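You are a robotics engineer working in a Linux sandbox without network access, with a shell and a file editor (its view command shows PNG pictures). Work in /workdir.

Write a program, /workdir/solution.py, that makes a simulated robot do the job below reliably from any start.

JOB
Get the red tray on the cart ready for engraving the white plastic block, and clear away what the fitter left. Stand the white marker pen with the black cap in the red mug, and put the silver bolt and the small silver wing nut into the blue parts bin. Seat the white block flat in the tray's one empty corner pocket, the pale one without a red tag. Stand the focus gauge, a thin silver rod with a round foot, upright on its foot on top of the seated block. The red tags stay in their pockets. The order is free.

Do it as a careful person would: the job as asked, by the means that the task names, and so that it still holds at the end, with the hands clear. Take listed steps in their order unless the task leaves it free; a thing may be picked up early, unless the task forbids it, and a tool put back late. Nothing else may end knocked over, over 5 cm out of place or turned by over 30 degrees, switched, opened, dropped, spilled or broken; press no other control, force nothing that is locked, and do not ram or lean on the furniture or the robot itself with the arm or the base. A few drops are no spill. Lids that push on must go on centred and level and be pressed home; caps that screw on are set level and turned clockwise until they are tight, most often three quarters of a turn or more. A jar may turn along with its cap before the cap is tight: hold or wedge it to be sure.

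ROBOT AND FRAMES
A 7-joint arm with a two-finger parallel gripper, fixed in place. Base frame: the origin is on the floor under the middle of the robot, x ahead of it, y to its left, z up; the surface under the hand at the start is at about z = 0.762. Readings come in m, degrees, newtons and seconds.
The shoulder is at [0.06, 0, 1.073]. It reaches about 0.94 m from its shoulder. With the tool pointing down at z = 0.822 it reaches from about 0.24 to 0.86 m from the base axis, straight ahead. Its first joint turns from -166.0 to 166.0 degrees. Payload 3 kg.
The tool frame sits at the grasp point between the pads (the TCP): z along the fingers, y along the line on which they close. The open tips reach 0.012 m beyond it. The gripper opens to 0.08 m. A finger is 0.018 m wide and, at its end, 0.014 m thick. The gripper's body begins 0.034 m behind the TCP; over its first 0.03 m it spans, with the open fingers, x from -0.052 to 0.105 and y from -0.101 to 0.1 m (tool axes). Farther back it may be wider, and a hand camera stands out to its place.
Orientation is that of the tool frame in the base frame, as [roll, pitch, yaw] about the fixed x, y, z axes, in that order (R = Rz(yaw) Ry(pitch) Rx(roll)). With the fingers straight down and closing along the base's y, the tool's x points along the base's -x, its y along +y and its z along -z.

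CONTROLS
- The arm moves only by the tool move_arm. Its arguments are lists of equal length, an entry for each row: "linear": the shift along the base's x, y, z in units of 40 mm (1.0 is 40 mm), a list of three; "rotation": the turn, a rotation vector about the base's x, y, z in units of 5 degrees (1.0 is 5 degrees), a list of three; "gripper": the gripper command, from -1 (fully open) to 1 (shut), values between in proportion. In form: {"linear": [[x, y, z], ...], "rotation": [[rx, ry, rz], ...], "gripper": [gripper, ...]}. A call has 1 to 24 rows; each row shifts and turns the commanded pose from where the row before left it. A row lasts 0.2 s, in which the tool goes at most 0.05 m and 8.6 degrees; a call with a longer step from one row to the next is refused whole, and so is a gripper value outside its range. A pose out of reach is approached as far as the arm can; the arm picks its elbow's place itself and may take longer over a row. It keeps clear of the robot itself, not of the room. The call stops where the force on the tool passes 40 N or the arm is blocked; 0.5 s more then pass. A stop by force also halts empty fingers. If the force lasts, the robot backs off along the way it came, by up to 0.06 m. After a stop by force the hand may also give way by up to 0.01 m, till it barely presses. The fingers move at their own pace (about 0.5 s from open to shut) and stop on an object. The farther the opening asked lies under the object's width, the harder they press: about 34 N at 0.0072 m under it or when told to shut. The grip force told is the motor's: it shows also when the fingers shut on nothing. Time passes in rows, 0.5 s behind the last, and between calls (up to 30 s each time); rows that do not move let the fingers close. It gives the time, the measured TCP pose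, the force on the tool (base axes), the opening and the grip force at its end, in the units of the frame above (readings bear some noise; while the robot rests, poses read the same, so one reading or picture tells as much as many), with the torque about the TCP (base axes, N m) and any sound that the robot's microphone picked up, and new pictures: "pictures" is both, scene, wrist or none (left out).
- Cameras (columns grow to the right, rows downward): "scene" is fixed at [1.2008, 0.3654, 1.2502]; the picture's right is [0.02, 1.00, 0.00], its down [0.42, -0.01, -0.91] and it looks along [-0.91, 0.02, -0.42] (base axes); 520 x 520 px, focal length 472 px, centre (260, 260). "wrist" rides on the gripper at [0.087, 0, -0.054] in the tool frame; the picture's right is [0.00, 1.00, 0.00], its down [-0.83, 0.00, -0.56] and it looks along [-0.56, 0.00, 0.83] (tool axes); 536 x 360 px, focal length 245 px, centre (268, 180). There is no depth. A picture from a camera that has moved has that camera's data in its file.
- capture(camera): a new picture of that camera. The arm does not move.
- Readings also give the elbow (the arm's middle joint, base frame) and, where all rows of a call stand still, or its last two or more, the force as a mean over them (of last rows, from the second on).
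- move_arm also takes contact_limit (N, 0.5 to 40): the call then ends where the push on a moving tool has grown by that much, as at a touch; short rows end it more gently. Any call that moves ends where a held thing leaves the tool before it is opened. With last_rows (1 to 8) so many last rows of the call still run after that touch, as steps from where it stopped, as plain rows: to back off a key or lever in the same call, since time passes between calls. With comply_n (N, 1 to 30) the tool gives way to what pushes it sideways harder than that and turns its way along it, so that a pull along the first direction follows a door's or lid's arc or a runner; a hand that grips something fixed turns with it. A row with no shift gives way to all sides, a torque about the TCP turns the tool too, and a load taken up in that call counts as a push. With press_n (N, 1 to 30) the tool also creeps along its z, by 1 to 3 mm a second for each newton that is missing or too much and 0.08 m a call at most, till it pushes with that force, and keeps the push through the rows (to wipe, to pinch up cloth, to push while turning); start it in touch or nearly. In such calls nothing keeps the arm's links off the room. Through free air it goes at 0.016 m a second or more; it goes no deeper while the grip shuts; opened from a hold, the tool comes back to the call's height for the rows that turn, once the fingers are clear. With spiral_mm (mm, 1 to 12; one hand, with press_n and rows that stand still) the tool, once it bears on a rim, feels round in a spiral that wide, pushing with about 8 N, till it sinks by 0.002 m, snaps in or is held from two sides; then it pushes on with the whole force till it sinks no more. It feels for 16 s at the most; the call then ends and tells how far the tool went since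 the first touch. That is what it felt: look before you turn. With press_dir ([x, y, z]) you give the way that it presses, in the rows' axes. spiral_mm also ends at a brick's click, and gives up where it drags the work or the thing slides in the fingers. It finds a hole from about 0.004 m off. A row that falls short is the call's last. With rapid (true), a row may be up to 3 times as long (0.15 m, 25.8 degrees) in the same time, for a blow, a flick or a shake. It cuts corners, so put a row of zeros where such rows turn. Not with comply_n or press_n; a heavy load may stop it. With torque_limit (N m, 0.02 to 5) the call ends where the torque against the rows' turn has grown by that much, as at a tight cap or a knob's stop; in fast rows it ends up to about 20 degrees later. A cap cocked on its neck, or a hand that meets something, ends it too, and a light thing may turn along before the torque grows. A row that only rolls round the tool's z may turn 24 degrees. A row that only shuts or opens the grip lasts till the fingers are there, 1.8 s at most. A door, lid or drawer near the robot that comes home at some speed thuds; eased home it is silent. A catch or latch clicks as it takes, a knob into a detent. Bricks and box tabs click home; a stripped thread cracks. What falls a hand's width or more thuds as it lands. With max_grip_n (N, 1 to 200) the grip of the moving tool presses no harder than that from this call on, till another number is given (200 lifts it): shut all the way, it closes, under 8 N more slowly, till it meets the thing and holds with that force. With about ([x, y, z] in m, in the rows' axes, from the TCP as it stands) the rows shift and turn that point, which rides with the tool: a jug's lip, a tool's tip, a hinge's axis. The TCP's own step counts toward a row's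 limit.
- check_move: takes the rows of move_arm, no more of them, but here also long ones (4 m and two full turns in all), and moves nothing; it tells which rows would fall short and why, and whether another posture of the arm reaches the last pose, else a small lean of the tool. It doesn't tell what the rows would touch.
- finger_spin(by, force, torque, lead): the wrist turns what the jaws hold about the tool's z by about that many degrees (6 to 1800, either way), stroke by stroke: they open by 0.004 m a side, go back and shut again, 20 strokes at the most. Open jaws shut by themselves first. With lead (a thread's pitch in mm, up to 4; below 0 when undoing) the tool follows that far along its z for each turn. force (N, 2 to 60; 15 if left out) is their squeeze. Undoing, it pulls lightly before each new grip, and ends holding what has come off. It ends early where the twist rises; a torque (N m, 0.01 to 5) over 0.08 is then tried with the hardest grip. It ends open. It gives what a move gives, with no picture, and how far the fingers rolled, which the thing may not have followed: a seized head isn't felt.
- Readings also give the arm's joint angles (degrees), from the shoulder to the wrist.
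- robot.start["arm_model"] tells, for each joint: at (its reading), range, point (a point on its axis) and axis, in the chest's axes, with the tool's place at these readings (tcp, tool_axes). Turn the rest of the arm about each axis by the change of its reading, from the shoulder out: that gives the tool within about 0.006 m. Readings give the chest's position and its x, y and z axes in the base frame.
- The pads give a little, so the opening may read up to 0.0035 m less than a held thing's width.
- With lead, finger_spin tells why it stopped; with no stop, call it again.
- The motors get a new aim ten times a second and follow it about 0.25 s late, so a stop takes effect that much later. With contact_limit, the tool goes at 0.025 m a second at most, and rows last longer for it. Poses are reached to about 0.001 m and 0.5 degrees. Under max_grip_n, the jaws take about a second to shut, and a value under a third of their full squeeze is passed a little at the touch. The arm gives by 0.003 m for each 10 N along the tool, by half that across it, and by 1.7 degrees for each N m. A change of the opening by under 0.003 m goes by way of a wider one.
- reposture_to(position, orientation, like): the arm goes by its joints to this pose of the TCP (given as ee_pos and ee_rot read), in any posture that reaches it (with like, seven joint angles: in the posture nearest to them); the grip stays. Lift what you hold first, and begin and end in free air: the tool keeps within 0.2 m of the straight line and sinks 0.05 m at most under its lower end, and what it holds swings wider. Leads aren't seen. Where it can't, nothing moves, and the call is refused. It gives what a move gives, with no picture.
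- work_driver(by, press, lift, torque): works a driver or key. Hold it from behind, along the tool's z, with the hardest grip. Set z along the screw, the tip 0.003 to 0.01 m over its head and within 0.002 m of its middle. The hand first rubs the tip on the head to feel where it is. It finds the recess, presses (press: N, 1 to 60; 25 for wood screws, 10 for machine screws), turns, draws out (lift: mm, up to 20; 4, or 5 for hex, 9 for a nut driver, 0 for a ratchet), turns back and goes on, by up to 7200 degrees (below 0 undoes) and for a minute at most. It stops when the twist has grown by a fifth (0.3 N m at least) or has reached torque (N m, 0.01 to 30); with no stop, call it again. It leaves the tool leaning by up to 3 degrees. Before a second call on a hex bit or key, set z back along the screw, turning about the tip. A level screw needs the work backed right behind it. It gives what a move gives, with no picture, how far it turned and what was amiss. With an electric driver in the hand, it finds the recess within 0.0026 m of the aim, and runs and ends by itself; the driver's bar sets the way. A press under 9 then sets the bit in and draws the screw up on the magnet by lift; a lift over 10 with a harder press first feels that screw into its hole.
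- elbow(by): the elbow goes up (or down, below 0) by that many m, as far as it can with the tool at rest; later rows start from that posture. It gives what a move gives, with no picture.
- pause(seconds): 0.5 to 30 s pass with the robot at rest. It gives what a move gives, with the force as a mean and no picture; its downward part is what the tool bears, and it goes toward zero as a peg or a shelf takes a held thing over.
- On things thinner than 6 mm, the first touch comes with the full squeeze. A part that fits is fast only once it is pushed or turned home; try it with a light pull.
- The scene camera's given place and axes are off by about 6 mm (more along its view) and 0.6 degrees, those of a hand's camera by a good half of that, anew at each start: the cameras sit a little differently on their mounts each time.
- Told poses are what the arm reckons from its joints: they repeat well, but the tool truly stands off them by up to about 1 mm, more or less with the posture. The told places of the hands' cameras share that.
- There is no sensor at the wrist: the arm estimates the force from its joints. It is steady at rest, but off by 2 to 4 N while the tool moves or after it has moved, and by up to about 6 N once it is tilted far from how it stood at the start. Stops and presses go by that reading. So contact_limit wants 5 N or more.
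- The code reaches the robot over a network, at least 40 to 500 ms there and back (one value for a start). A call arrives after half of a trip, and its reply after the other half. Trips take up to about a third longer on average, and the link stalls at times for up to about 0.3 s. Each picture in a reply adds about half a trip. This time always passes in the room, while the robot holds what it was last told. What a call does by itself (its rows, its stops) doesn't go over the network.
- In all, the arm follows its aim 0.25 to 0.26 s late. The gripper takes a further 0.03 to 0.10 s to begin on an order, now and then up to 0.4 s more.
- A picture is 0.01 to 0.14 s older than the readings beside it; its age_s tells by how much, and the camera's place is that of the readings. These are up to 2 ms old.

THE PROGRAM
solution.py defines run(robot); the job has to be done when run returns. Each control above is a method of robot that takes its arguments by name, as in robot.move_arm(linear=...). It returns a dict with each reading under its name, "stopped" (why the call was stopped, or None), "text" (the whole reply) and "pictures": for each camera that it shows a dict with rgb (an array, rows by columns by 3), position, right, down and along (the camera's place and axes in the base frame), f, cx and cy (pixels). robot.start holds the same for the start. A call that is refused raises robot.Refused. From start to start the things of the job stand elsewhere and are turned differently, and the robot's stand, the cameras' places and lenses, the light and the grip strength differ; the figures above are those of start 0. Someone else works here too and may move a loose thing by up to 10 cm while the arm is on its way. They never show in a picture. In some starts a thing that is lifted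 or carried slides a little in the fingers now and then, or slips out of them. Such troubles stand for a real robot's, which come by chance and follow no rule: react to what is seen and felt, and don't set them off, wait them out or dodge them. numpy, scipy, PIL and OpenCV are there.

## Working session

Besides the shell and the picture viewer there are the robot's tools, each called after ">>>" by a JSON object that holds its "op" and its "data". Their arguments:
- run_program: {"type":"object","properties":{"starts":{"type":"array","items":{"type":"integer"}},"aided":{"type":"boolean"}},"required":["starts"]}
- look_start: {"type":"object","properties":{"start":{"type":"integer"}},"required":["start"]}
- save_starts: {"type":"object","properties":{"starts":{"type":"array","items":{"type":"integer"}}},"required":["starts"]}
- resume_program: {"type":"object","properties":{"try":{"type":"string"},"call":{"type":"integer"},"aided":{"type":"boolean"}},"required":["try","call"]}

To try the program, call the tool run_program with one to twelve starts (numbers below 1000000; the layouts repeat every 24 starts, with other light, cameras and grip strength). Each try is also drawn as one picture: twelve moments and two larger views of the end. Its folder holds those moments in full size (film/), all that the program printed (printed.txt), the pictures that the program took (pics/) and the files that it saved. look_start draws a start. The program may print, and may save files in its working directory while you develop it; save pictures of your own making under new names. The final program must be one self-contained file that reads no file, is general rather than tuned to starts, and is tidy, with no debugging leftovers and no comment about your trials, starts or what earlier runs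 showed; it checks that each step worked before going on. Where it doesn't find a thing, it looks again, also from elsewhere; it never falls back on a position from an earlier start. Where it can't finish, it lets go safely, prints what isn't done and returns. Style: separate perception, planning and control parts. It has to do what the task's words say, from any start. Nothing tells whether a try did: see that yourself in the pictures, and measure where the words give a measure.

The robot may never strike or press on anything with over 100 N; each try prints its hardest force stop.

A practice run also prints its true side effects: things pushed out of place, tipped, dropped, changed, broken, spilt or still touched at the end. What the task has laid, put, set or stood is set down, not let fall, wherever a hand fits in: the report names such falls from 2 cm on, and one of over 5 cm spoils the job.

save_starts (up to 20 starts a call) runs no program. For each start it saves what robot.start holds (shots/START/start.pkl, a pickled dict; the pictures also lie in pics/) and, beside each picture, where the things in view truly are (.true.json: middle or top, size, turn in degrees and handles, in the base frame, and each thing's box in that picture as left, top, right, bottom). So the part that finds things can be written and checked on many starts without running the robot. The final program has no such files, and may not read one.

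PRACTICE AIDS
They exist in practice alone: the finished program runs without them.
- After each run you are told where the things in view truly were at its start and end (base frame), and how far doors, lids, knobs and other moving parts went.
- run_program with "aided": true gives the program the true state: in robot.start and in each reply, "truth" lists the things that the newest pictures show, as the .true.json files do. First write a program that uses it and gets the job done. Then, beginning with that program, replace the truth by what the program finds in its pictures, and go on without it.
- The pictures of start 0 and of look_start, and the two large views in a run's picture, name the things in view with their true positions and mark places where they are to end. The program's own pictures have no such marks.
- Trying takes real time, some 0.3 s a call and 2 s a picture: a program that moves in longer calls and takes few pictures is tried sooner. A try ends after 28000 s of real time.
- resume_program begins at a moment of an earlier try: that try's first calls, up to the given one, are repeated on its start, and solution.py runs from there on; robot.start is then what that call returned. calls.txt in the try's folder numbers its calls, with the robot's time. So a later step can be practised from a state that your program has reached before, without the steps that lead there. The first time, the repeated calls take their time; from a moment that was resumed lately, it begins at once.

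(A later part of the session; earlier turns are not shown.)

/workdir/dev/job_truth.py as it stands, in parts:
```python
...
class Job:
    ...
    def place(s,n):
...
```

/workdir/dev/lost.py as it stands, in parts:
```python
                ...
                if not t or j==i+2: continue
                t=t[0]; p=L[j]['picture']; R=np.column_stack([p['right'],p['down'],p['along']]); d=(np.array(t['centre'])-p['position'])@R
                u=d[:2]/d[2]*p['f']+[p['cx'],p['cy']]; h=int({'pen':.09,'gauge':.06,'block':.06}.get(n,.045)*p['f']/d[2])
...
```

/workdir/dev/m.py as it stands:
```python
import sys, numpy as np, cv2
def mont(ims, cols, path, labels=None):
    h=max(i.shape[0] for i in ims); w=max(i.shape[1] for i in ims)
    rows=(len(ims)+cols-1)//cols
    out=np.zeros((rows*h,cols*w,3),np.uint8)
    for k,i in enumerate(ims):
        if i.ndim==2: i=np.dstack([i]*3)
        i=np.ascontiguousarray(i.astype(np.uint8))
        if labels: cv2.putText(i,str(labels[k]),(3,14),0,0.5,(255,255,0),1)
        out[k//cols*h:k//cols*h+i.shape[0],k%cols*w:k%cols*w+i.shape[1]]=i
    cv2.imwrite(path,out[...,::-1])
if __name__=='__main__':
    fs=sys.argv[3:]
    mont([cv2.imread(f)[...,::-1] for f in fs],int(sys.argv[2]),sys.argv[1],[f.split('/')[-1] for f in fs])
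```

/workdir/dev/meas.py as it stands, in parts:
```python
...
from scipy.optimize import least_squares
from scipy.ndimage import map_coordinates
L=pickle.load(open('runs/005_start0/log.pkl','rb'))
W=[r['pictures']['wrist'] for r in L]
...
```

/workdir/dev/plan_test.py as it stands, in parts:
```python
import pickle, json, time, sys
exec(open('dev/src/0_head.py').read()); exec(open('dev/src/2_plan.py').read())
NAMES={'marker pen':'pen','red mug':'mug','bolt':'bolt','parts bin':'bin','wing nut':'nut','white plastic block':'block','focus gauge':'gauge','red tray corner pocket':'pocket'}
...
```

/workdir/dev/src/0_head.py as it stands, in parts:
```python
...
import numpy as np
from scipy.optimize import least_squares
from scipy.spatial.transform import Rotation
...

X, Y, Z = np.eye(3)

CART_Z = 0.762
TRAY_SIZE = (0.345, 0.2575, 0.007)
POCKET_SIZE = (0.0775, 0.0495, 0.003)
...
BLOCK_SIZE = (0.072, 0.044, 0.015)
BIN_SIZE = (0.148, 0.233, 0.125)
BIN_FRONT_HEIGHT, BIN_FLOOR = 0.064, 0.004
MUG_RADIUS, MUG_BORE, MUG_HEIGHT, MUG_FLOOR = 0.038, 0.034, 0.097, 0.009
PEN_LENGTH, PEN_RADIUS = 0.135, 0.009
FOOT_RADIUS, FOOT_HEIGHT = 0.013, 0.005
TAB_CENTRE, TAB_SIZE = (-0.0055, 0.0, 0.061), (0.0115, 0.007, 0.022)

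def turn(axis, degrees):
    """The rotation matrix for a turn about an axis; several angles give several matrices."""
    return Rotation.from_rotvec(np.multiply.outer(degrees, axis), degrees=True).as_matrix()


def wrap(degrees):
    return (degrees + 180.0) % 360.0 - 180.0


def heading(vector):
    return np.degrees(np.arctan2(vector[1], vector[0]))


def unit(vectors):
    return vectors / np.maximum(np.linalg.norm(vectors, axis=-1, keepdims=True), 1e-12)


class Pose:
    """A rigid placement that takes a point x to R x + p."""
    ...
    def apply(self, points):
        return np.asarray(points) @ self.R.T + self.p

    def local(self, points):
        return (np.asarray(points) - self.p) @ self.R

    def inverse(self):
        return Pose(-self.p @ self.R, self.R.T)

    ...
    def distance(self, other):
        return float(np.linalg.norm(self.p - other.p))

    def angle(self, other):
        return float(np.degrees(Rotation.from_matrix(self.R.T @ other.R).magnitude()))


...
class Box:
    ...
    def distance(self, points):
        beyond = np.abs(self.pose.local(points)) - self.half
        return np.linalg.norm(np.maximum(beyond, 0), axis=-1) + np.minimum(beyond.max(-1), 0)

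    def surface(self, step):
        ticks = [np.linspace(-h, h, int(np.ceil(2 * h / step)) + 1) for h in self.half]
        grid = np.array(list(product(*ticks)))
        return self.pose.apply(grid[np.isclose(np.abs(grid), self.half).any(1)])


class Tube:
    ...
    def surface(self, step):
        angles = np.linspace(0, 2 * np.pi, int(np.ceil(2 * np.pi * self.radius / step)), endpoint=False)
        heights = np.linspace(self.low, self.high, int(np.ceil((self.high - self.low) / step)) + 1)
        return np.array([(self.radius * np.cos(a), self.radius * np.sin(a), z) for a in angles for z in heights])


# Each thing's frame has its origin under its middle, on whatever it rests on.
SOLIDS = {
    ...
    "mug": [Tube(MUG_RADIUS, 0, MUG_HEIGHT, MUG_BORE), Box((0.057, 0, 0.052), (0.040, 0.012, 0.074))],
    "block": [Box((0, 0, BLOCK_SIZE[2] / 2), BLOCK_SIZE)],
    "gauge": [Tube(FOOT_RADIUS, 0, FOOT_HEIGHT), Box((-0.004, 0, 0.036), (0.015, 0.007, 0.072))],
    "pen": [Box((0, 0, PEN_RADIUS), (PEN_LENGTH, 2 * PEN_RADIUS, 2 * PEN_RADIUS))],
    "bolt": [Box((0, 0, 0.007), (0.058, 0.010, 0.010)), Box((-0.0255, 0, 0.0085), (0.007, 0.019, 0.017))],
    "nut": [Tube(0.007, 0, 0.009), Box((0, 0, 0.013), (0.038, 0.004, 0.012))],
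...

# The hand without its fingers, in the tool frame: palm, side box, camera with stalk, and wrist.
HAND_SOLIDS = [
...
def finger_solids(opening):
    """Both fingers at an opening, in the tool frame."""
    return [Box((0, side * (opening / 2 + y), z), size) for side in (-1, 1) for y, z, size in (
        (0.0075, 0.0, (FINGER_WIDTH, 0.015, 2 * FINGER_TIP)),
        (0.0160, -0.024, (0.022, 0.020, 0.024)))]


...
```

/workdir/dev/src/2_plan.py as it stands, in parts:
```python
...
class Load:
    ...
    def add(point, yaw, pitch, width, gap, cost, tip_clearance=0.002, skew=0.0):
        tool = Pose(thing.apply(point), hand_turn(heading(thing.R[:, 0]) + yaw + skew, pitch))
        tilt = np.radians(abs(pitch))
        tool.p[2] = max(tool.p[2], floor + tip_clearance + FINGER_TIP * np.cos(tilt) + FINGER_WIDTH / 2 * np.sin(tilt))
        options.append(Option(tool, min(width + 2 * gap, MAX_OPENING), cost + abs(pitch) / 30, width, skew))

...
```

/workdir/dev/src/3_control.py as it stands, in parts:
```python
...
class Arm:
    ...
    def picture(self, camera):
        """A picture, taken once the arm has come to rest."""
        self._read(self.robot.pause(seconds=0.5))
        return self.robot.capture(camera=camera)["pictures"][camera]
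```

View /workdir/dev/a.png

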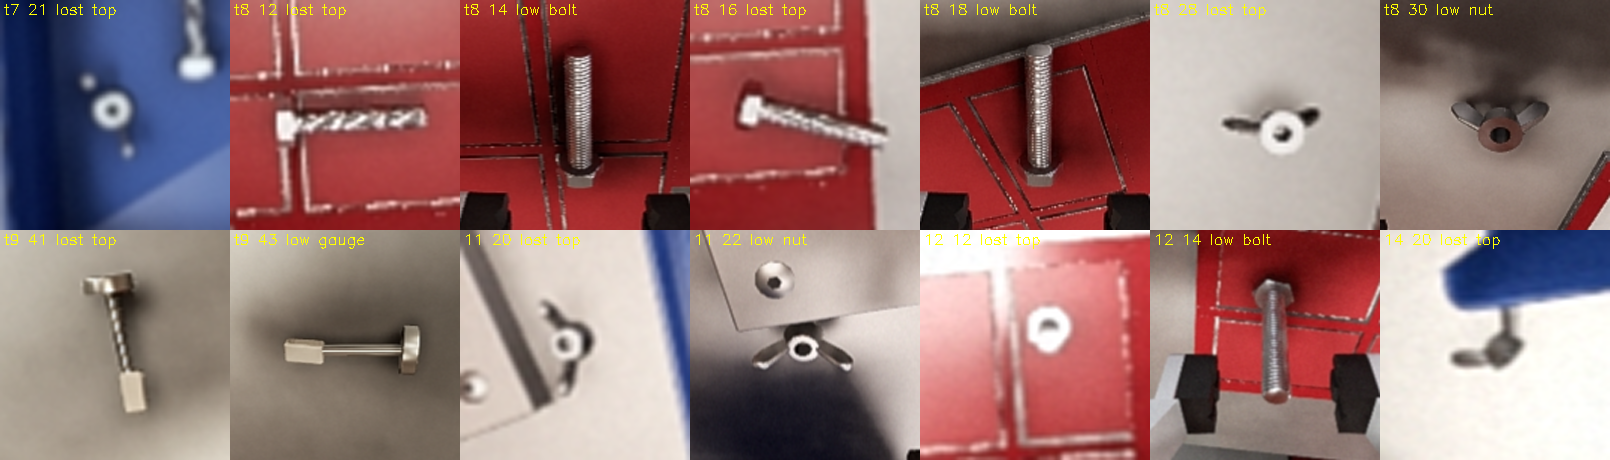

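```bash
cd /workdir && cp -r dev/src dev/src_aided && cat > dev/src/1_see.py <<'E'


# ======================================================================================
# Perception
# ======================================================================================

RED, BLUE, DARK, PALE, METAL = range(5)


class Shape:
    """What a thing looks like: points on its edges, and spots of a known colour.

    An edge point has a tangent, two faces of which one must be turned to the camera, and two
    half-axes. These span the cross-section of a round part, whose outline shifts with the view.
    """

    def __init__(self, spacing):
        self.spacing = spacing
        self.edges, self.spots, self.colours = np.zeros((0, 6, 3)), np.zeros((0, 2, 3)), np.zeros(0, int)

    def _between(self, a, b):
        count = int(np.ceil(np.linalg.norm(np.subtract(b, a)) / self.spacing))
        return np.linspace(a, b, 2 * count + 1)[1::2]

    def _add(self, *parts):
        self.edges = np.vstack([self.edges, np.stack(np.broadcast_arrays(*parts), 1)])
        return self

    def line(self, a, b, faces=(NONE, NONE), half_axes=(NONE, NONE)):
        return self._add(self._between(a, b), unit(np.subtract(b, a)), *faces, *half_axes)

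    def path(self, *corners):
        for a, b in zip(corners, corners[1:]):
            self.line(a, b)
        return self

    def rod(self, a, b, radius, thin=None):
        """Both outlines of a round part, flattened along y if thin is given."""
        wide = unit(np.cross(np.subtract(b, a), Y))
        half_axes = (radius * wide, (thin or radius) * Y)
        return self.line(a, b, half_axes=half_axes).line(b, a, half_axes=half_axes)

    def ring(self, centre, axis, radius, end=True):
        """A circle round an axis: the rim of an end that faces along it, or a line on the side."""
        count = max(8, int(2 * np.pi * radius / self.spacing))
        out = turn(axis, np.arange(count) * 360 / count) @ Y
        return self._add(centre + radius * out, np.cross(axis, out), out, axis if end else out, NONE, NONE)

    def box(self, centre, size):
        half = np.array(size) / 2
        for (along, u, v), i, j in product(((X, Y, Z), (Y, Z, X), (Z, X, Y)), (-1, 1), (-1, 1)):
            middle = centre + half * (i * u + j * v)
            self.line(middle - half * along, middle + half * along, (i * u, j * v))
        return self

    def paint(self, colour, a, b, face=NONE):
        spots = self._between(a, b)[::2]
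        self.spots = np.vstack([self.spots, np.stack(np.broadcast_arrays(spots, face), 1)])
        self.colours = np.append(self.colours, [colour] * len(spots))
        return self

    def trace(self, R, p):
        """For poses in a camera's frame: edge points, their normals in the picture, and which face it."""
        points, tangents, face_a, face_b, half_a, half_b = self.edges.transpose(1, 0, 2)
        eye = -np.einsum("ni,nij->nj", p, R)
        facing = np.maximum(*(eye @ face.T - (points * face).sum(1) for face in (face_a, face_b))) >= 0
        across = np.cross(tangents, points - eye[:, None])
        a, b = (across * half_a).sum(2, keepdims=True), (across * half_b).sum(2, keepdims=True)
        points = points + (a * half_a + b * half_b) / (np.hypot(a, b) + 1e-12)
        across = across @ R.transpose(0, 2, 1)
        normals = across[..., 0] + 1j * across[..., 1]
        return points @ R.transpose(0, 2, 1) + p[:, None], normals / (abs(normals) + 1e-12), facing

    def trace_spots(self, R, p):
        points, faces = (part @ R.transpose(0, 2, 1) for part in self.spots.transpose(1, 0, 2))
        points += p[:, None]
        return points, (points * faces).sum(2) <= 0


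def rectangle(centre, size):
    return [np.add(centre, (i * size[0] / 2, j * size[1] / 2, 0)) for i, j in ((1, 1), (1, -1), (-1, -1), (-1, 1), (1, 1))]


def tray_shape(pocket=None):
    shape = Shape(0.012).path(*rectangle((0, 0, TRAY_SIZE[2]), TRAY_SIZE))
    for y in (-0.11, -0.04, 0.04, 0.11):
        reach = 0.08 if abs(y) > 0.1 else 0.16
        shape.paint(RED, (-reach, y, TRAY_SIZE[2]), (reach, y, TRAY_SIZE[2]))
    if pocket is not None:
        shape.spacing = 0.005
        shape.path(*rectangle((*pocket, TRAY_SIZE[2]), POCKET_SIZE))
    return shape


def bin_shape():
    x, y, z = BIN_SIZE[0] / 2, BIN_SIZE[1] / 2, BIN_SIZE[2]
    shape = Shape(0.012).path((-x, -y, z), (-x, y, z), (x, y, z), (x, -y, z))
    shape.line((-x, -y, BIN_FRONT_HEIGHT), (x, -y, BIN_FRONT_HEIGHT))
    for side in (-1, 1):
        shape.line((side * x, -y, 0), (side * x, -y, z), (side * X, -Y))
        shape.line((side * x, y, 0), (side * x, y, z), (side * X, Y))
        shape.line((side * x, -y, 0), (side * x, y, 0), (side * X, -Z))
        shape.line((-x, side * y, 0), (x, side * y, 0), (side * Y, -Z))
        shape.paint(BLUE, (side * 0.062, -0.10, 0.11), (side * 0.062, 0.10, 0.11))
        shape.paint(BLUE, (side * 0.062, -0.10, 0.02), (side * 0.062, 0.10, 0.02))
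    return shape


def mug_shape():
    shape = Shape(0.007).rod(NONE, MUG_HEIGHT * Z, MUG_RADIUS).ring(NONE, -Z, MUG_RADIUS)
    shape.ring(MUG_HEIGHT * Z, Z, MUG_RADIUS).ring(MUG_HEIGHT * Z, Z, MUG_BORE)
    handle = np.array([(0.040, 0, 0.083), (0.060, 0, 0.083), (0.071, 0, 0.070),
                       (0.071, 0, 0.034), (0.060, 0, 0.021), (0.040, 0, 0.021)])
    for a, b in zip(handle, handle[1:]):
        shape.rod(a, b, 0.005).paint(RED, a, b)
    for out in turn(Z, np.arange(0, 360, 45)) @ X:
        shape.paint(RED, MUG_RADIUS * out + 0.01 * Z, MUG_RADIUS * out + 0.09 * Z, out)
    return shape


def block_shape():
    shape = Shape(0.004).box(NONE, BLOCK_SIZE)
    for y in (-0.015, 0.015):
        shape.paint(PALE, (-0.03, y, 0), (0.03, y, 0))
    return shape


def gauge_shape():
    shape = Shape(0.003).ring(NONE, -Z, FOOT_RADIUS).ring(FOOT_HEIGHT * Z, Z, FOOT_RADIUS)
    shape.rod(*ROD_ENDS, ROD_RADIUS).box(TAB_CENTRE, TAB_SIZE)
    return shape.paint(METAL, *ROD_ENDS).paint(METAL, (-0.01, 0, 0.003), (0.01, 0, 0.003)).paint(
        METAL, TAB_CENTRE - 0.009 * Z, TAB_CENTRE + 0.009 * Z)


def pen_shape():
    plug, cap, end = -0.062 * X, 0.018 * X, PEN_LENGTH / 2 * X
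    shape = Shape(0.004).rod(-end, cap, 0.0083).rod(cap, end, PEN_RADIUS)
    shape.ring(plug, X, 0.0083, end=False).ring(cap, X, PEN_RADIUS, end=False)
    shape.ring(-end, -X, 0.0078).ring(end, X, 0.0075)
    return shape.paint(PALE, plug * 0.95, cap * 0.8).paint(DARK, cap * 1.2, end * 0.95)


def bolt_shape():
    head, neck, tip = -0.029 * X, -0.0225 * X, 0.029 * X
    shape = Shape(0.003).rod(neck, tip, 0.005).rod(head, neck, 0.0092)
    shape.ring(head, -X, 0.0088).ring(neck, X, 0.0092).ring(tip, X, 0.0045)
    return shape.paint(METAL, head, tip).paint(METAL, head * 0.9 - 0.007 * Y, head * 0.9 + 0.007 * Y)


def nut_shape():
    shape = Shape(0.002).rod(NONE, 0.009 * Z, 0.0067).ring(NONE, -Z, 0.0075).ring(0.009 * Z, Z, 0.0058)
    for side in (-1, 1):
        root, tip = (side * 0.008, 0, 0.008), (side * 0.0165, 0, 0.0165)
        shape.rod(root, tip, 0.0035, thin=0.0016).paint(METAL, root, tip)
    return shape.paint(METAL, (0, -0.005, 0.004), (0, 0.005, 0.004))


SHAPES = dict(tray=tray_shape(), bin=bin_shape(), mug=mug_shape(), block=block_shape(),
              gauge=gauge_shape(), pen=pen_shape(), bolt=bolt_shape(), nut=nut_shape())
E
python - <<'E'
import pickle,sys,cv2,numpy as np
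sys.path.insert(0,'/workdir/dev')
from m import mont
L=pickle.load(open('/workdir/runs/007_start1/log.pkl','rb'));M=pickle.load(open('/workdir/runs/009_start8/log.pkl','rb'));K=pickle.load(open('/workdir/runs/009_start9/log.pkl','rb'))
def c(e,u,v,h): return cv2.resize(cv2.getRectSubPix(e['picture']['rgb'],(2*h,2*h),(u,v)),(380,380),interpolation=cv2.INTER_CUBIC)
mont([c(L[17],260,260,55),c(L[16],262,170,45),c(L[15],264,82,32),c(L[35],262,200,130),c(L[34],262,150,110),c(L[2],310,210,110),c(L[3],80,120,110),c(L[4],200,270,55)],4,'/workdir/dev/a.png')
E
```

```text
(no output)
```

View /workdir/dev/a.png

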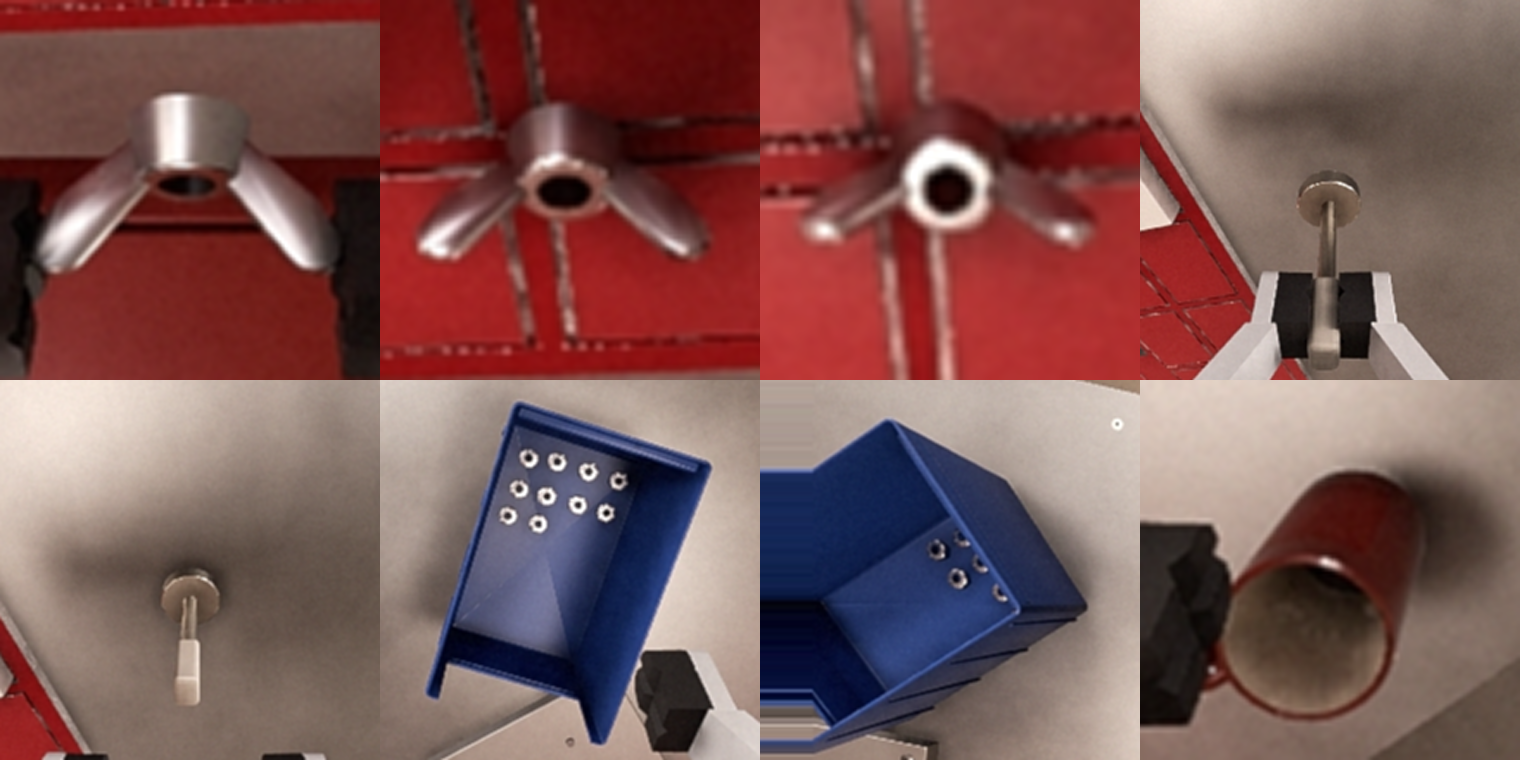

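```bash
cd /workdir && python - <<'E'
s=open('dev/src/0_head.py').read()
s=s.replace("X, Y, Z = np.eye(3)\n","X, Y, Z = np.eye(3)\nNONE = np.zeros(3)\n")
s=s.replace("TAB_CENTRE, TAB_SIZE = (-0.0055, 0.0, 0.061), (0.0115, 0.007, 0.022)","ROD_ENDS, ROD_RADIUS = np.array([(0, 0, FOOT_HEIGHT), (-0.004, 0, 0.050)]), 0.0027\nTAB_CENTRE, TAB_SIZE = np.array([-0.0055, 0.0, 0.061]), (0.0115, 0.007, 0.022)")
s=s.replace("# Each thing's frame has its origin under its middle, on whatever it rests on.","# Block, pen and bolt have their origins in their middles, the others under their feet.")
s=s.replace('''[Box((0, 0, BLOCK_SIZE[2] / 2), BLOCK_SIZE)]''','[Box(NONE, BLOCK_SIZE)]')
s=s.replace('''[Box((0, 0, PEN_RADIUS), (PEN_LENGTH''','[Box(NONE, (PEN_LENGTH')
s=s.replace('''[Box((0, 0, 0.007), (0.058, 0.010, 0.010)), Box((-0.0255, 0, 0.0085), (0.007, 0.019, 0.017))]''','[Box(NONE, (0.058, 0.010, 0.010)), Box((-0.0255, 0, 0), (0.007, 0.019, 0.017))]')
s=s.replace('''# The hand without its fingers''','''# The ways each thing can rest on a level floor, the usual one first, and its turns that look alike.
LEVEL = Pose()
RESTS = {
    "tray": [LEVEL], "bin": [LEVEL], "mug": [LEVEL],
    "block": [Pose(BLOCK_SIZE[2] / 2 * Z), Pose(BLOCK_SIZE[1] / 2 * Z, turn(X, 90))],
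    "gauge": [LEVEL] + [Pose((0, side * 0.036, 0.013), turn(X, side * 98)) for side in (1, -1)],
    "pen": [Pose(PEN_RADIUS * Z)],
    "bolt": [Pose(0.007 * Z, turn(Y, 4)), Pose(0.029 * Z, turn(Y, -90))],
    "nut": [LEVEL, Pose(0.019 * Z, turn(X, 180)), Pose((0, 0.008, 0.0085), turn(X, 114))],
}

# The hand without its fingers''')
s=s.replace(", and its turns that look alike.",".")
open('dev/src/0_head.py','w').write(s)
E
cat > dev/src/1_view.py <<'E'


def ramp(values, low, high):
    return np.clip((values - low) / (high - low), 0, 1)


def blur(image, sigma):
    if np.iscomplexobj(image):
        return blur(image.real, sigma) + 1j * blur(image.imag, sigma)
    return cv2.GaussianBlur(image, (0, 0), sigma)


def sample(image, pixels):
    """An image's values between its pixels. Pixels are complex numbers: column + i row."""
    return map_coordinates(image, [pixels.imag, pixels.real], order=1, mode="nearest")


def edge_field(channels):
    """Squared gradients as complex numbers: their angle is doubled, so an edge has no sign."""
    smooth = blur(channels, 0.7)
    gradient = cv2.Sobel(smooth, -1, 1, 0) + 1j * cv2.Sobel(smooth, -1, 0, 1)
    field = np.atleast_3d(gradient ** 2).mean(2)
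    return field / (NOISE * np.quantile(abs(field), 0.4) + FLOOR)

NOISE, FLOOR = 7.0, 30.0


class View:
    """One picture, its camera, and the maps that shapes are matched against."""

    def __init__(self, picture, mount=LEVEL, covers=()):
        axes = np.column_stack([picture["right"], picture["down"], picture["along"]])
        self.told = Pose(picture["position"], Rotation.from_matrix(axes).as_matrix())
        self.pose = self.told @ mount
        self.focal, self.centre = picture["f"], picture["cx"] - 0.5 + 1j * (picture["cy"] - 0.5)
        self.rgb = np.ascontiguousarray(picture["rgb"], np.uint8)
        rgb = self.rgb.astype(np.float32)
        self.edges = edge_field(rgb)
        self.red_edges = edge_field(rgb[..., 0] - rgb[..., 1:].mean(2))
        self.clear = self._clear(covers)
        self.maps = {}

    def _clear(self, covers):
        """Which pixels show the scene: neither the rim, nor the solids that the points outline."""
        clear = np.pad(np.ones(np.subtract(self.rgb.shape[:2], 4), np.uint8), 2)
        for points in covers:
            pixels = self.pixels(self.pose.local(points))
            corners = np.column_stack([pixels.real, pixels.imag]).round().astype(np.int32)
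            cv2.fillConvexPoly(clear, cv2.convexHull(corners), 0)
        return clear.astype(bool)

    def pixels(self, points):
        """Where points in the camera's frame show in the picture."""
        return (points[..., 0] + 1j * points[..., 1]) * (self.focal / np.maximum(points[..., 2], 0.005)) + self.centre

    def index(self, points):
        pixels, (rows, columns) = self.pixels(points), self.clear.shape
        return (np.clip(pixels.imag + 0.5, 0, rows - 1).astype(int),
                np.clip(pixels.real + 0.5, 0, columns - 1).astype(int))

    def sees(self, points):
        return self.clear[self.index(self.pose.local(points))]

    def _colours(self):
        red, green, blue = blur(self.rgb.astype(np.float32), 0.7).transpose(2, 0, 1)
        redness = ramp((red - np.maximum(green, blue)) / (red + 10), 0.30, 0.55)
        blueness = ramp((blue - red) / (blue + 10), 0.15, 0.40)
        light, plain = np.maximum(red, blue), 1 - np.maximum(redness, blueness)
        window = 2 * int(np.clip(0.018 * self.focal / (self.pose.p[2] - CART_Z), 7, 50)) + 1
        contrast = blur(cv2.absdiff(self.rgb, cv2.medianBlur(self.rgb, window)).max(2).astype(np.float32), 1.0)
        return np.dstack([redness, blueness, ramp(light, 110, 60) * plain, ramp(light, 60, 110) * plain,
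                          ramp(contrast, 6, 24) * (0.3 + 0.7 * plain)])

    def _ridges(self):
        strength, across = abs(self.edges), np.exp(0.5j * np.angle(self.edges))
        grid = np.add.outer(1j * np.arange(strength.shape[0]), np.arange(strength.shape[1]))
        crest = (strength >= sample(strength, grid + across)) & (strength > sample(strength, grid - across))
        return crest * self.clear * self.edges / (strength + 1)

    def blurred(self, sigma):
        """Edge and colour maps that forgive a miss by about sigma pixels."""
        if not self.maps:
            self.maps[0] = self._ridges(), self._colours()
        sigma = 2 ** int(np.clip(np.round(np.log2(sigma)), 0, 4))
        if sigma not in self.maps:
            ridges, colours = self.maps[0]
            near = blur(ridges, sigma) * sigma * np.sqrt(2 * np.pi)
            self.maps[sigma] = (near / np.maximum(abs(near), 1)).astype(np.complex64), blur(colours, sigma / 2)
        return self.maps[sigma]

    def find_edges(self, shape, pose, span, field):
        """Seeks each edge point's edge across itself: pixels, normals, which are in sight, which found."""
        points, normals, facing = (part[0] for part in shape.trace(pose.R[None], pose.p[None]))
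        pixels, steps = self.pixels(points), np.arange(-span - 0.25, span + 0.3, 0.25)
        across = sample(field, pixels[:, None] + steps * normals[:, None]) * normals[:, None].conj() ** 2
        strength = np.where(across.real > 0.6 * abs(across), across.real, 0)
        middle = strength[:, 1:-1]
        peaks = (middle >= strength[:, :-2]) & (middle > strength[:, 2:]) & (middle > 1)
        best = (peaks * middle ** 0.25 * np.exp(-(steps[1:-1] / span) ** 2)).argmax(1) + 1
        around = np.clip(best[:, None] + np.arange(-3, 4), 0, len(steps) - 1)
        weights = np.take_along_axis(strength, around, 1)
        weights = weights - weights.min(1, keepdims=True) + 1e-9
        shift = (steps[around] * weights).sum(1) / weights.sum(1)
        seen = facing & self.clear[self.index(points)]
        return pixels + shift * normals, normals, seen, seen & peaks.any(1)


def rate(shape, views, R, p, miss):
    """How well many poses of a shape agree with the views, forgiving a miss of so many metres."""
    sums = np.zeros((5, len(p)))
    for view in views:
        R_seen, p_seen = view.pose.R.T @ R, view.pose.local(p)
        edges, colours = view.blurred(miss * view.focal / max(np.median(p_seen[:, 2]), 0.05))
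        points, normals, facing = shape.trace(R_seen, p_seen)
        at = view.index(points)
        seen = facing & view.clear[at]
        along = np.maximum((edges[at] * normals.conj() ** 2).real, 0)
        spots, spots_facing = shape.trace_spots(R_seen, p_seen)
        at = view.index(spots)
        spots_seen = spots_facing & view.clear[at]
        sums += [(part.sum(1)) for part in (along * seen, seen, facing / len(views),
                                            colours[(*at, shape.colours)] * spots_seen, spots_seen)]
    matched, seen, facing, coloured, spots = sums
    return matched / np.maximum(seen, 0.7 * facing + 1) * (0.2 + 0.8 * coloured / np.maximum(spots, 1))


def nudge(values):
    return Pose(values[:3], Rotation.from_rotvec(values[3:6], degrees=True).as_matrix())


def fit(shape, views, seen_from, spread, spans, field="edges"):
    """The values, of about the given spread, for which seen_from(view, values) lays the shape on its edges."""
    x = np.zeros(len(spread))
    for span in spans:
        found = [view.find_edges(shape, seen_from(view, x * spread), span, getattr(view, field)) for view in views]

        def misses(x):
            parts = [x]
            for view, (pixels, normals, _, hit) in zip(views, found):
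                pose = seen_from(view, x * spread)
                traced = view.pixels(shape.trace(pose.R[None], pose.p[None])[0][0])
                parts.append(((traced - pixels) * normals.conj()).real[hit] / (0.4 * span))
            return np.concatenate(parts)

        x = least_squares(misses, x, loss="cauchy", max_nfev=6).x
    return x * spread


def refine(shape, views, pose, frame, spread, spans=(4, 2.5, 1.5)):
    """The pose, shifted along and turned about the axes of a frame till it fits the views."""
    def moved(values):
        return frame @ nudge(values) @ frame.inverse() @ pose
    return moved(fit(shape, views, lambda view, values: view.pose.inverse() @ moved(values), np.array(spread), spans))


def narrow_down(shape, views, place, grid, steps):
    """The best few poses: rates a grid of values for place(values), then finer grids round the best."""
    steps = np.array(steps, float)
    scores = np.concatenate([rate(shape, views, *place(part), 0.6 * steps[0])
                             for part in np.array_split(grid, len(grid) // 2000 + 1)])
    moves = np.array(list(product((-1, 0, 1), repeat=len(steps))))
    chosen = []
    for count in (60, 25, 10, 4):
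        chosen = []
        for i in np.argsort(-scores)[:40 * count]:
            if len(chosen) < count and not (abs(grid[chosen] - grid[i]) < apart).all(1).any():
                chosen.append(i)
E
```

```text
(no output)
```

```bash
cd /workdir && python - <<'E'
s=open('dev/src/1_view.py').read()
s=s[:s.index('def narrow_down')]+'''def narrow_down(shape, views, place, grid, steps):
    """The best few poses: rates place(values) on a grid, then on ever finer ones round the best."""
    steps = np.array(steps, float)
    scores = np.concatenate([rate(shape, views, *place(part), 0.5 * steps[0])
                             for part in np.array_split(grid, len(grid) // 1000 + 1)])
    apart, moves = 1.2 * steps, np.array(list(product((-1, 0, 1), repeat=len(steps))))
    for count in (48, 20, 8, 3):
        best = []
        for i in np.argsort(-scores)[:30 * count]:
            if len(best) < count and not (abs(grid[best] - grid[i]) < apart).all(1).any():
                best.append(i)
        if count == 3:
            return [Pose(p, R) for R, p in zip(*place(grid[best]))]
        steps = steps / 2
        grid = (grid[best, None] + moves * steps).reshape(-1, len(steps))
        scores = rate(shape, views, *place(grid), 0.7 * steps[0])


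@dataclass
class Sighting:
    pose: Pose
    score: float


def sighting(shape, views, pose):
    return Sighting(pose, float(rate(shape, views, pose.R[None], pose.p[None], 0.0007)[0]))


SEARCH_STEPS = dict(tray=(0.03, 7.5), bin=(0.02, 10), mug=(0.014, 30), block=(0.009, 15), gauge=(0.006, 15),
                    pen=(0.009, 9), bolt=(0.006, 12), nut=(0.005, 20))
HALF_TURN_ALIKE = ("tray", "block")


def search(name, views, centre, radius, floor, rests):
    """Sightings of a thing at rest within a radius, the best first. floor(points) gives heights."""
    shape, (step, turn_step) = SHAPES[name], SEARCH_STEPS[name]
    ticks = np.arange(-radius, radius + step / 2, step)
    places = np.array([(x, y) for x in ticks for y in ticks if np.hypot(x, y) <= radius]) + centre[:2]
    yaws = np.arange(0, 180 if name in HALF_TURN_ALIKE else 360, turn_step)
    sightings = []
    for rest in rests:
        def place(values):
            R = turn(Z, values[:, 2])
            return R @ rest.R, np.column_stack([values[:, :2], floor(values[:, :2])]) + R @ rest.p

        R, p = place(np.column_stack([places, np.zeros(len(places))]))
        p = np.column_stack([places, p[:, 2]])
        hints = np.zeros(len(places))
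        for view in views:
            seen = view.pose.local(p)
            at = view.index(seen)
            colours = view.blurred(step * view.focal / max(np.median(seen[:, 2]), 0.05))[1]
            hints = np.maximum(hints, colours[(*at, shape.colours[0])] * view.clear[at])
        likely = places[hints > 0.12]
        if len(likely):
            grid = np.column_stack([np.repeat(likely, len(yaws), 0), np.tile(yaws, len(likely))])
            for pose in narrow_down(shape, views, place, grid, (step, step, turn_step)):
                pose = refine(shape, views, pose, Pose(pose.p), (0.003, 0.003, 1e-5, 1e-3, 1e-3, 5), (2.5, 1.5))
                sightings.append(sighting(shape, views, pose))
    return sorted(sightings, key=lambda found: -found.score)


def calibrate(views, tray, pocket):
    """How the wrist camera truly sits on its mount, and the tray's pose, from several views of the tray."""
    def seen_from(view, values):
        return (view.told @ nudge(values[:6])).inverse() @ tray @ nudge(values[6:])

    spread = np.array([0.004] * 3 + [0.5] * 3 + [0.01, 0.01, 1e-4, 0.01, 0.01, 2])
    values = fit(tray_shape(pocket), views, seen_from, spread, (9, 5, 2.5, 1.5), "red_edges")
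    return nudge(values[:6]), tray @ nudge(values[6:])
'''
open('dev/src/1_view.py','w').write(s)
s=open('dev/src/0_head.py').read()
s=s.replace("from scipy.optimize","from scipy.ndimage import map_coordinates\nfrom scipy.optimize")
open('dev/src/0_head.py','w').write(s)
E
git init -q . 2>/dev/null; mv dev/src/1_see.py dev/src/1a_shapes.py; mv dev/src/1_view.py dev/src/1b_view.py
cat > dev/h.py <<'E'
import sys,glob,pickle,time,os
sys.path.insert(0,'/workdir/dev')
from m import mont
for _f in sorted(glob.glob('/workdir/dev/src/[0-3]*.py')): exec(compile(open(_f).read(),_f,'exec'))
cv2.setNumThreads(1)
np.set_printoptions(suppress=True,linewidth=200)
NAMES={'marker pen':'pen','red mug':'mug','bolt':'bolt','parts bin':'bin','wing nut':'nut','white plastic block':'block','focus gauge':'gauge','red tray corner pocket':'pocket'}
MID=dict(bin=(0,0,.0625),mug=(.0195,0,.0485),block=(0,0,0),gauge=(0,0,.036),pen=(0,0,0),bolt=(0,0,.0015),nut=(0,0,.0095),tray=(0,0,0.0035))
def truths(lst): return {NAMES[x['name']]:x for x in lst if x['name'] in NAMES}
def true_pose(n,x):
    R=turn(Z,x['yaw'])@RESTS[n][0].R
    return Pose(np.array(x['centre'])-R@MID[n],R)
def true_tray(t): return Pose(t['top'],turn(Z,t['yaw']))@Pose((-0.124,0.094,-0.004))
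def draw(img,view,shape,pose,k=1,col=(0,255,0)):
    q=view.pose.inverse()@pose; P,N,F=(a[0] for a in shape.trace(q.R[None],q.p[None])); u=view.pixels(P)
    for a,f in zip(u,F):
        if f and abs(a)<3000: cv2.circle(img,(int(round((a.real+.5)*k-.5)),int(round((a.imag+.5)*k-.5))),1,col,-1)
    return img
def crop(view,shape,pose,size=260,more=()):
    q=view.pose.inverse()@pose; P,N,F=(a[0] for a in shape.trace(q.R[None],q.p[None])); u=view.pixels(P)
    c=complex((u.real.min()+u.real.max())/2,(u.imag.min()+u.imag.max())/2); h=min(max(np.ptp(u.real),np.ptp(u.imag))*.65+6,260); k=size/(2*h)
    A=np.array([[k,0,size/2-k*c.real],[0,k,size/2-k*c.imag]]); im=cv2.warpAffine(view.rgb,A,(size,size),flags=cv2.INTER_CUBIC)
    for sh,po,col in((shape,pose,(0,255,0)),)+tuple(more):
        q=view.pose.inverse()@po; P,N,F=(a[0] for a in sh.trace(q.R[None],q.p[None])); u=view.pixels(P)
        for a in u[F]:
            a=(a-c)*k+size/2*(1+1j)
            if abs(a)<3000: cv2.circle(im,(int(round(a.real)),int(round(a.imag))),1,col,-1)
    return im
def covers(e):
    tool=Pose(*e['tool']); return [tool.apply(b.surface(1))for b in finger_solids(e['opening'])]+[tool.apply(Box((0,s*(e['opening']/2+.02),-.04),(.03,.035,.02)).surface(1)) for s in(-1,1)]
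RUNS=[r for r in sorted(glob.glob('/workdir/runs/00[679]_*'))]
def load(r): return pickle.load(open(r+'/log.pkl','rb'))
E
cat > dev/t_tray.py <<'E'
from h import *
import json
for s in range(24):
    st=pickle.load(open(f'/workdir/shots/{s}/start.pkl','rb')); T=truths(json.load(open(f'/workdir/shots/{s}/pics/000_scene.true.json'))['things'])
    t=time.time(); v=View(st['pictures']['scene'])
    S=search('tray',[v],np.array([0.3,0]),0.9,lambda p:np.full(len(p),CART_Z),RESTS['tray'])
    tt=true_tray(T['pocket']) if 'pocket' in T else Pose()
    print(s,[(round(x.score,2),round(x.pose.distance(tt)*1000),round(wrap(2*(heading(x.pose.R[:,0])-heading(tt.R[:,0])))/2,1)) for x in S],round(time.time()-t,1))
E
cd dev && python t_tray.py | sed 's/np.float64//g'
```

```text
0 [(0.52, 38, (-2.3)), (0.36, 89, (89.8)), (0.35, 43, (88.9))] 0.3
1 [(0.58, 21, (-0.4)), (0.41, 88, (-0.9)), (0.29, 25, (-10.3))] 0.2
2 [(0.61, 13, (0.1)), (0.5, 55, (-3.4)), (0.39, 51, (-89.8))] 0.3
3 [(0.56, 5, (0.8)), (0.55, 52, (0.4)), (0.45, 96, (-1.7))] 0.3
4 [(0.62, 17, (1.0)), (0.51, 58, (-0.6)), (0.44, 70, (-89.3))] 0.3
5 [(0.36, 5, (-0.4)), (0.36, 66, (89.2)), (0.31, 53, (89.9))] 0.2
6 [(0.68, 14, (0.2)), (0.45, 54, (-1.3)), (0.44, 69, (86.8))] 0.3
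7 [(0.57, 37, (-1.2)), (0.51, 124, (-1.0)), (0.41, 50, (0.4))] 0.3
8 [(0.63, 38, (0.9)), (0.53, 84, (-89.2)), (0.46, 88, (-89.6))] 0.3
9 [(0.69, 30, (-0.1)), (0.51, 61, (89.4)), (0.5, 95, (89.0))] 0.3
10 [(0.7, 18, (1.2)), (0.53, 50, (0.1)), (0.44, 34, (1.2))] 0.3
11 [(0.69, 2, (0.9)), (0.55, 60, (0.6)), (0.49, 91, (-0.8))] 0.3
12 [(0.68, 13, (0.2)), (0.43, 68, (86.8)), (0.35, 60, (-87.4))] 0.3
13 [(0.61, 14, (-1.0)), (0.4, 54, (-1.0)), (0.35, 54, (-88.7))] 0.3
14 [(0.77, 15, (-0.0)), (0.46, 71, (-89.3)), (0.44, 40, (89.2))] 0.3
15 [(0.59, 31, (0.1)), (0.46, 58, (0.2)), (0.34, 73, (-88.9))] 0.3
16 [(0.64, 26, (0.9)), (0.51, 86, (1.1)), (0.44, 85, (-89.0))] 0.3
17 [(0.65, 13, (0.7)), (0.42, 79, (0.4)), (0.36, 30, (-7.8))] 0.3
18 [(0.75, 3, (0.7)), (0.51, 67, (-2.7)), (0.39, 51, (87.1))] 0.3
19 [(0.69, 10, (0.6)), (0.39, 91, (-3.8)), (0.33, 4, (8.6))] 0.3
20 [(0.54, 23, (0.5)), (0.47, 56, (-3.4)), (0.45, 448, (56.3))] 0.3
21 [(0.66, 5, (0.8)), (0.49, 53, (-2.6)), (0.41, 95, (0.7))] 0.3
22 [(0.69, 9, (0.9)), (0.47, 63, (-3.1)), (0.43, 108, (-88.5))] 0.3
23 [(0.61, 17, (0.7)), (0.55, 48, (-1.5)), (0.45, 102, (-89.9))] 0.3
```

```bash
cd /workdir/dev && cat > t_cal.py <<'E'
from h import *
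out={}
for r in RUNS:
    L=load(r); T={}
    for e in L[:9]: T.update(truths(e['truth']))
    tt=true_tray(T['pocket']); t=time.time()
    V=[View(e['picture'],covers=covers(e)) for e in L if e['tag'] in('survey','calib')]
    S=search('tray',V[3:],tt.p+[.03,-.02,0],0.12,lambda p:np.full(len(p),CART_Z),RESTS['tray'])
    tray=S[0].pose
    m,tray=calibrate(V,tray,None)
    for v in V: v.pose=v.told@m
    cs=[(x,y) for x in(-.124,.124) for y in(-.094,.094)]
    pal=[]
    for c in cs:
        P=tray.apply([(c[0]+i*.012,c[1]+j*.012,.004) for i in range(-2,3) for j in(-1,0,1)])
        pal.append(np.concatenate([v.blurred(1)[1][(*v.index(v.pose.local(P)),PALE)][v.sees(P)] for v in V]).mean())
    c=cs[int(np.argmax(pal))]
    m,tray=calibrate(V,tray,c)
    for v in V: v.pose=v.told@m
    pk=tray.apply((*c,.004))
    res=[]
    for v in V:
        q=v.pose.inverse()@tray; sh=tray_shape(c); px,n,seen,hit=v.find_edges(sh,q,1.5,v.red_edges); u=v.pixels(sh.trace(q.R[None],q.p[None])[0][0])
        res.append(((u-px)*n.conj()).real[hit])
    res=np.concatenate(res)
    print(r[-11:],np.round([x.score for x in S],2),np.round(pal,2),((pk-T['pocket']['top'])*1000).round(1),(m.p*1000).round(1),Rotation.from_matrix(m.R).as_rotvec(degrees=True).round(2),len(res),np.median(abs(res)).round(2),round(time.time()-t,1))
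    out[r]=((m.p,m.R),(tray.p,tray.R),c)
pickle.dump(out,open('cal.pkl','wb'))
E
python t_cal.py
```

```text
/006_start0 [0.36 0.34 0.32] [0.03 1.   0.01 0.22] [ 0.9  0.1 -0. ] [-1.4  0.6  3.9] [0.65 0.09 0.12] 727 0.17 1.5
006_start23 [0.34 0.32 0.3 ] [0.07 1.   0.   0.24] [ 0.5 -0.7  0. ] [-1.3  1.6  0.6] [-0.58  0.09  0.18] 739 0.16 1.4
/007_start1 [0.43 0.38 0.32] [0.02 1.   0.   0.19] [ 0.7 -0.7  1.5] [ 3.6 -1.8 -6.5] [ 0.3   0.08 -0.14] 732 0.15 1.4
/007_start2 [0.57 0.43 0.34] [0.03 1.   0.02 0.24] [0.2 0.6 0.1] [ 0.4 -0.  -2.4] [0.06 0.01 0.18] 729 0.28 1.2
/007_start3 [0.4  0.3  0.29] [0.08 1.   0.01 0.23] [-0.7 -0.1  1.3] [-0.8 -0.6  0.9] [ 0.07 -0.54 -0.15] 735 0.18 1.3
/007_start4 [0.35 0.34 0.32] [0.31 0.04 0.21 0.21] [68.  83.2  0. ] [-3.8 -0.8 -0.1] [ 0.32  0.87 -0.71] 406 0.58 1.3
/007_start5 [0.38 0.3  0.28] [0.1  1.   0.01 0.23] [ 0.1 -0.1  0.7] [ 4.4 -1.5 -2.9] [-0.24 -0.24  0.18] 732 0.17 1.3
/007_start6 [0.38 0.31 0.3 ] [0.07 1.   0.   0.21] [ 0.3 -1.   2.1] [-3.4 -1.   4.8] [-0.1  -0.18  0.07] 735 0.31 1.3
009_start10 [0.32 0.31 0.3 ] [0.08 1.   0.02 0.2 ] [-0.9 -0.8  0.6] [ 4.8 -0.8 -2.7] [0.02 0.05 0.11] 764 0.21 1.3
009_start11 [0.41 0.33 0.33] [0.07 1.   0.   0.25] [ 0.8 -1.   1.7] [ 0.3 -0.6  0.3] [ 0.2   0.34 -0.25] 728 0.16 1.3
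009_start12 [0.31 0.3  0.27] [0.1  1.   0.08 0.26] [ 0.  -0.7 -0.1] [-4.1  2.2 -4.7] [-0.23 -0.11  0.28] 783 0.25 1.3
009_start13 [0.53 0.39 0.37] [0.04 1.   0.01 0.2 ] [-0.5  0.3  1.3] [-0.7  1.3  0.2] [-0.23  0.24 -0.1 ] 778 0.27 1.3
009_start14 [0.58 0.39 0.38] [0.08 1.   0.02 0.23] [ 0.3 -0.3  0.4] [-1.3  1.4 -0.3] [-0.08  0.21 -0.17] 762 0.18 1.3
/009_start7 [0.4  0.34 0.31] [0.1  1.   0.01 0.25] [-0.2 -0.6  0.2] [ 1.3  0.4 -4.4] [ 0.03 -0.03 -0.05] 733 0.28 1.3
/009_start8 [0.41 0.33 0.32] [0.06 1.   0.   0.23] [-0.5 -0.7  0.4] [-0.3 -0.7  4.6] [ 0.31 -0.48 -0.38] 736 0.16 1.3
/009_start9 [0.42 0.31 0.3 ] [1.   0.16 0.79 0.08] [ 191.3 -169.4   -0. ] [-3.4  1.7 -9. ] [0.38 0.38 0.2 ] 320 0.18 1.3
```

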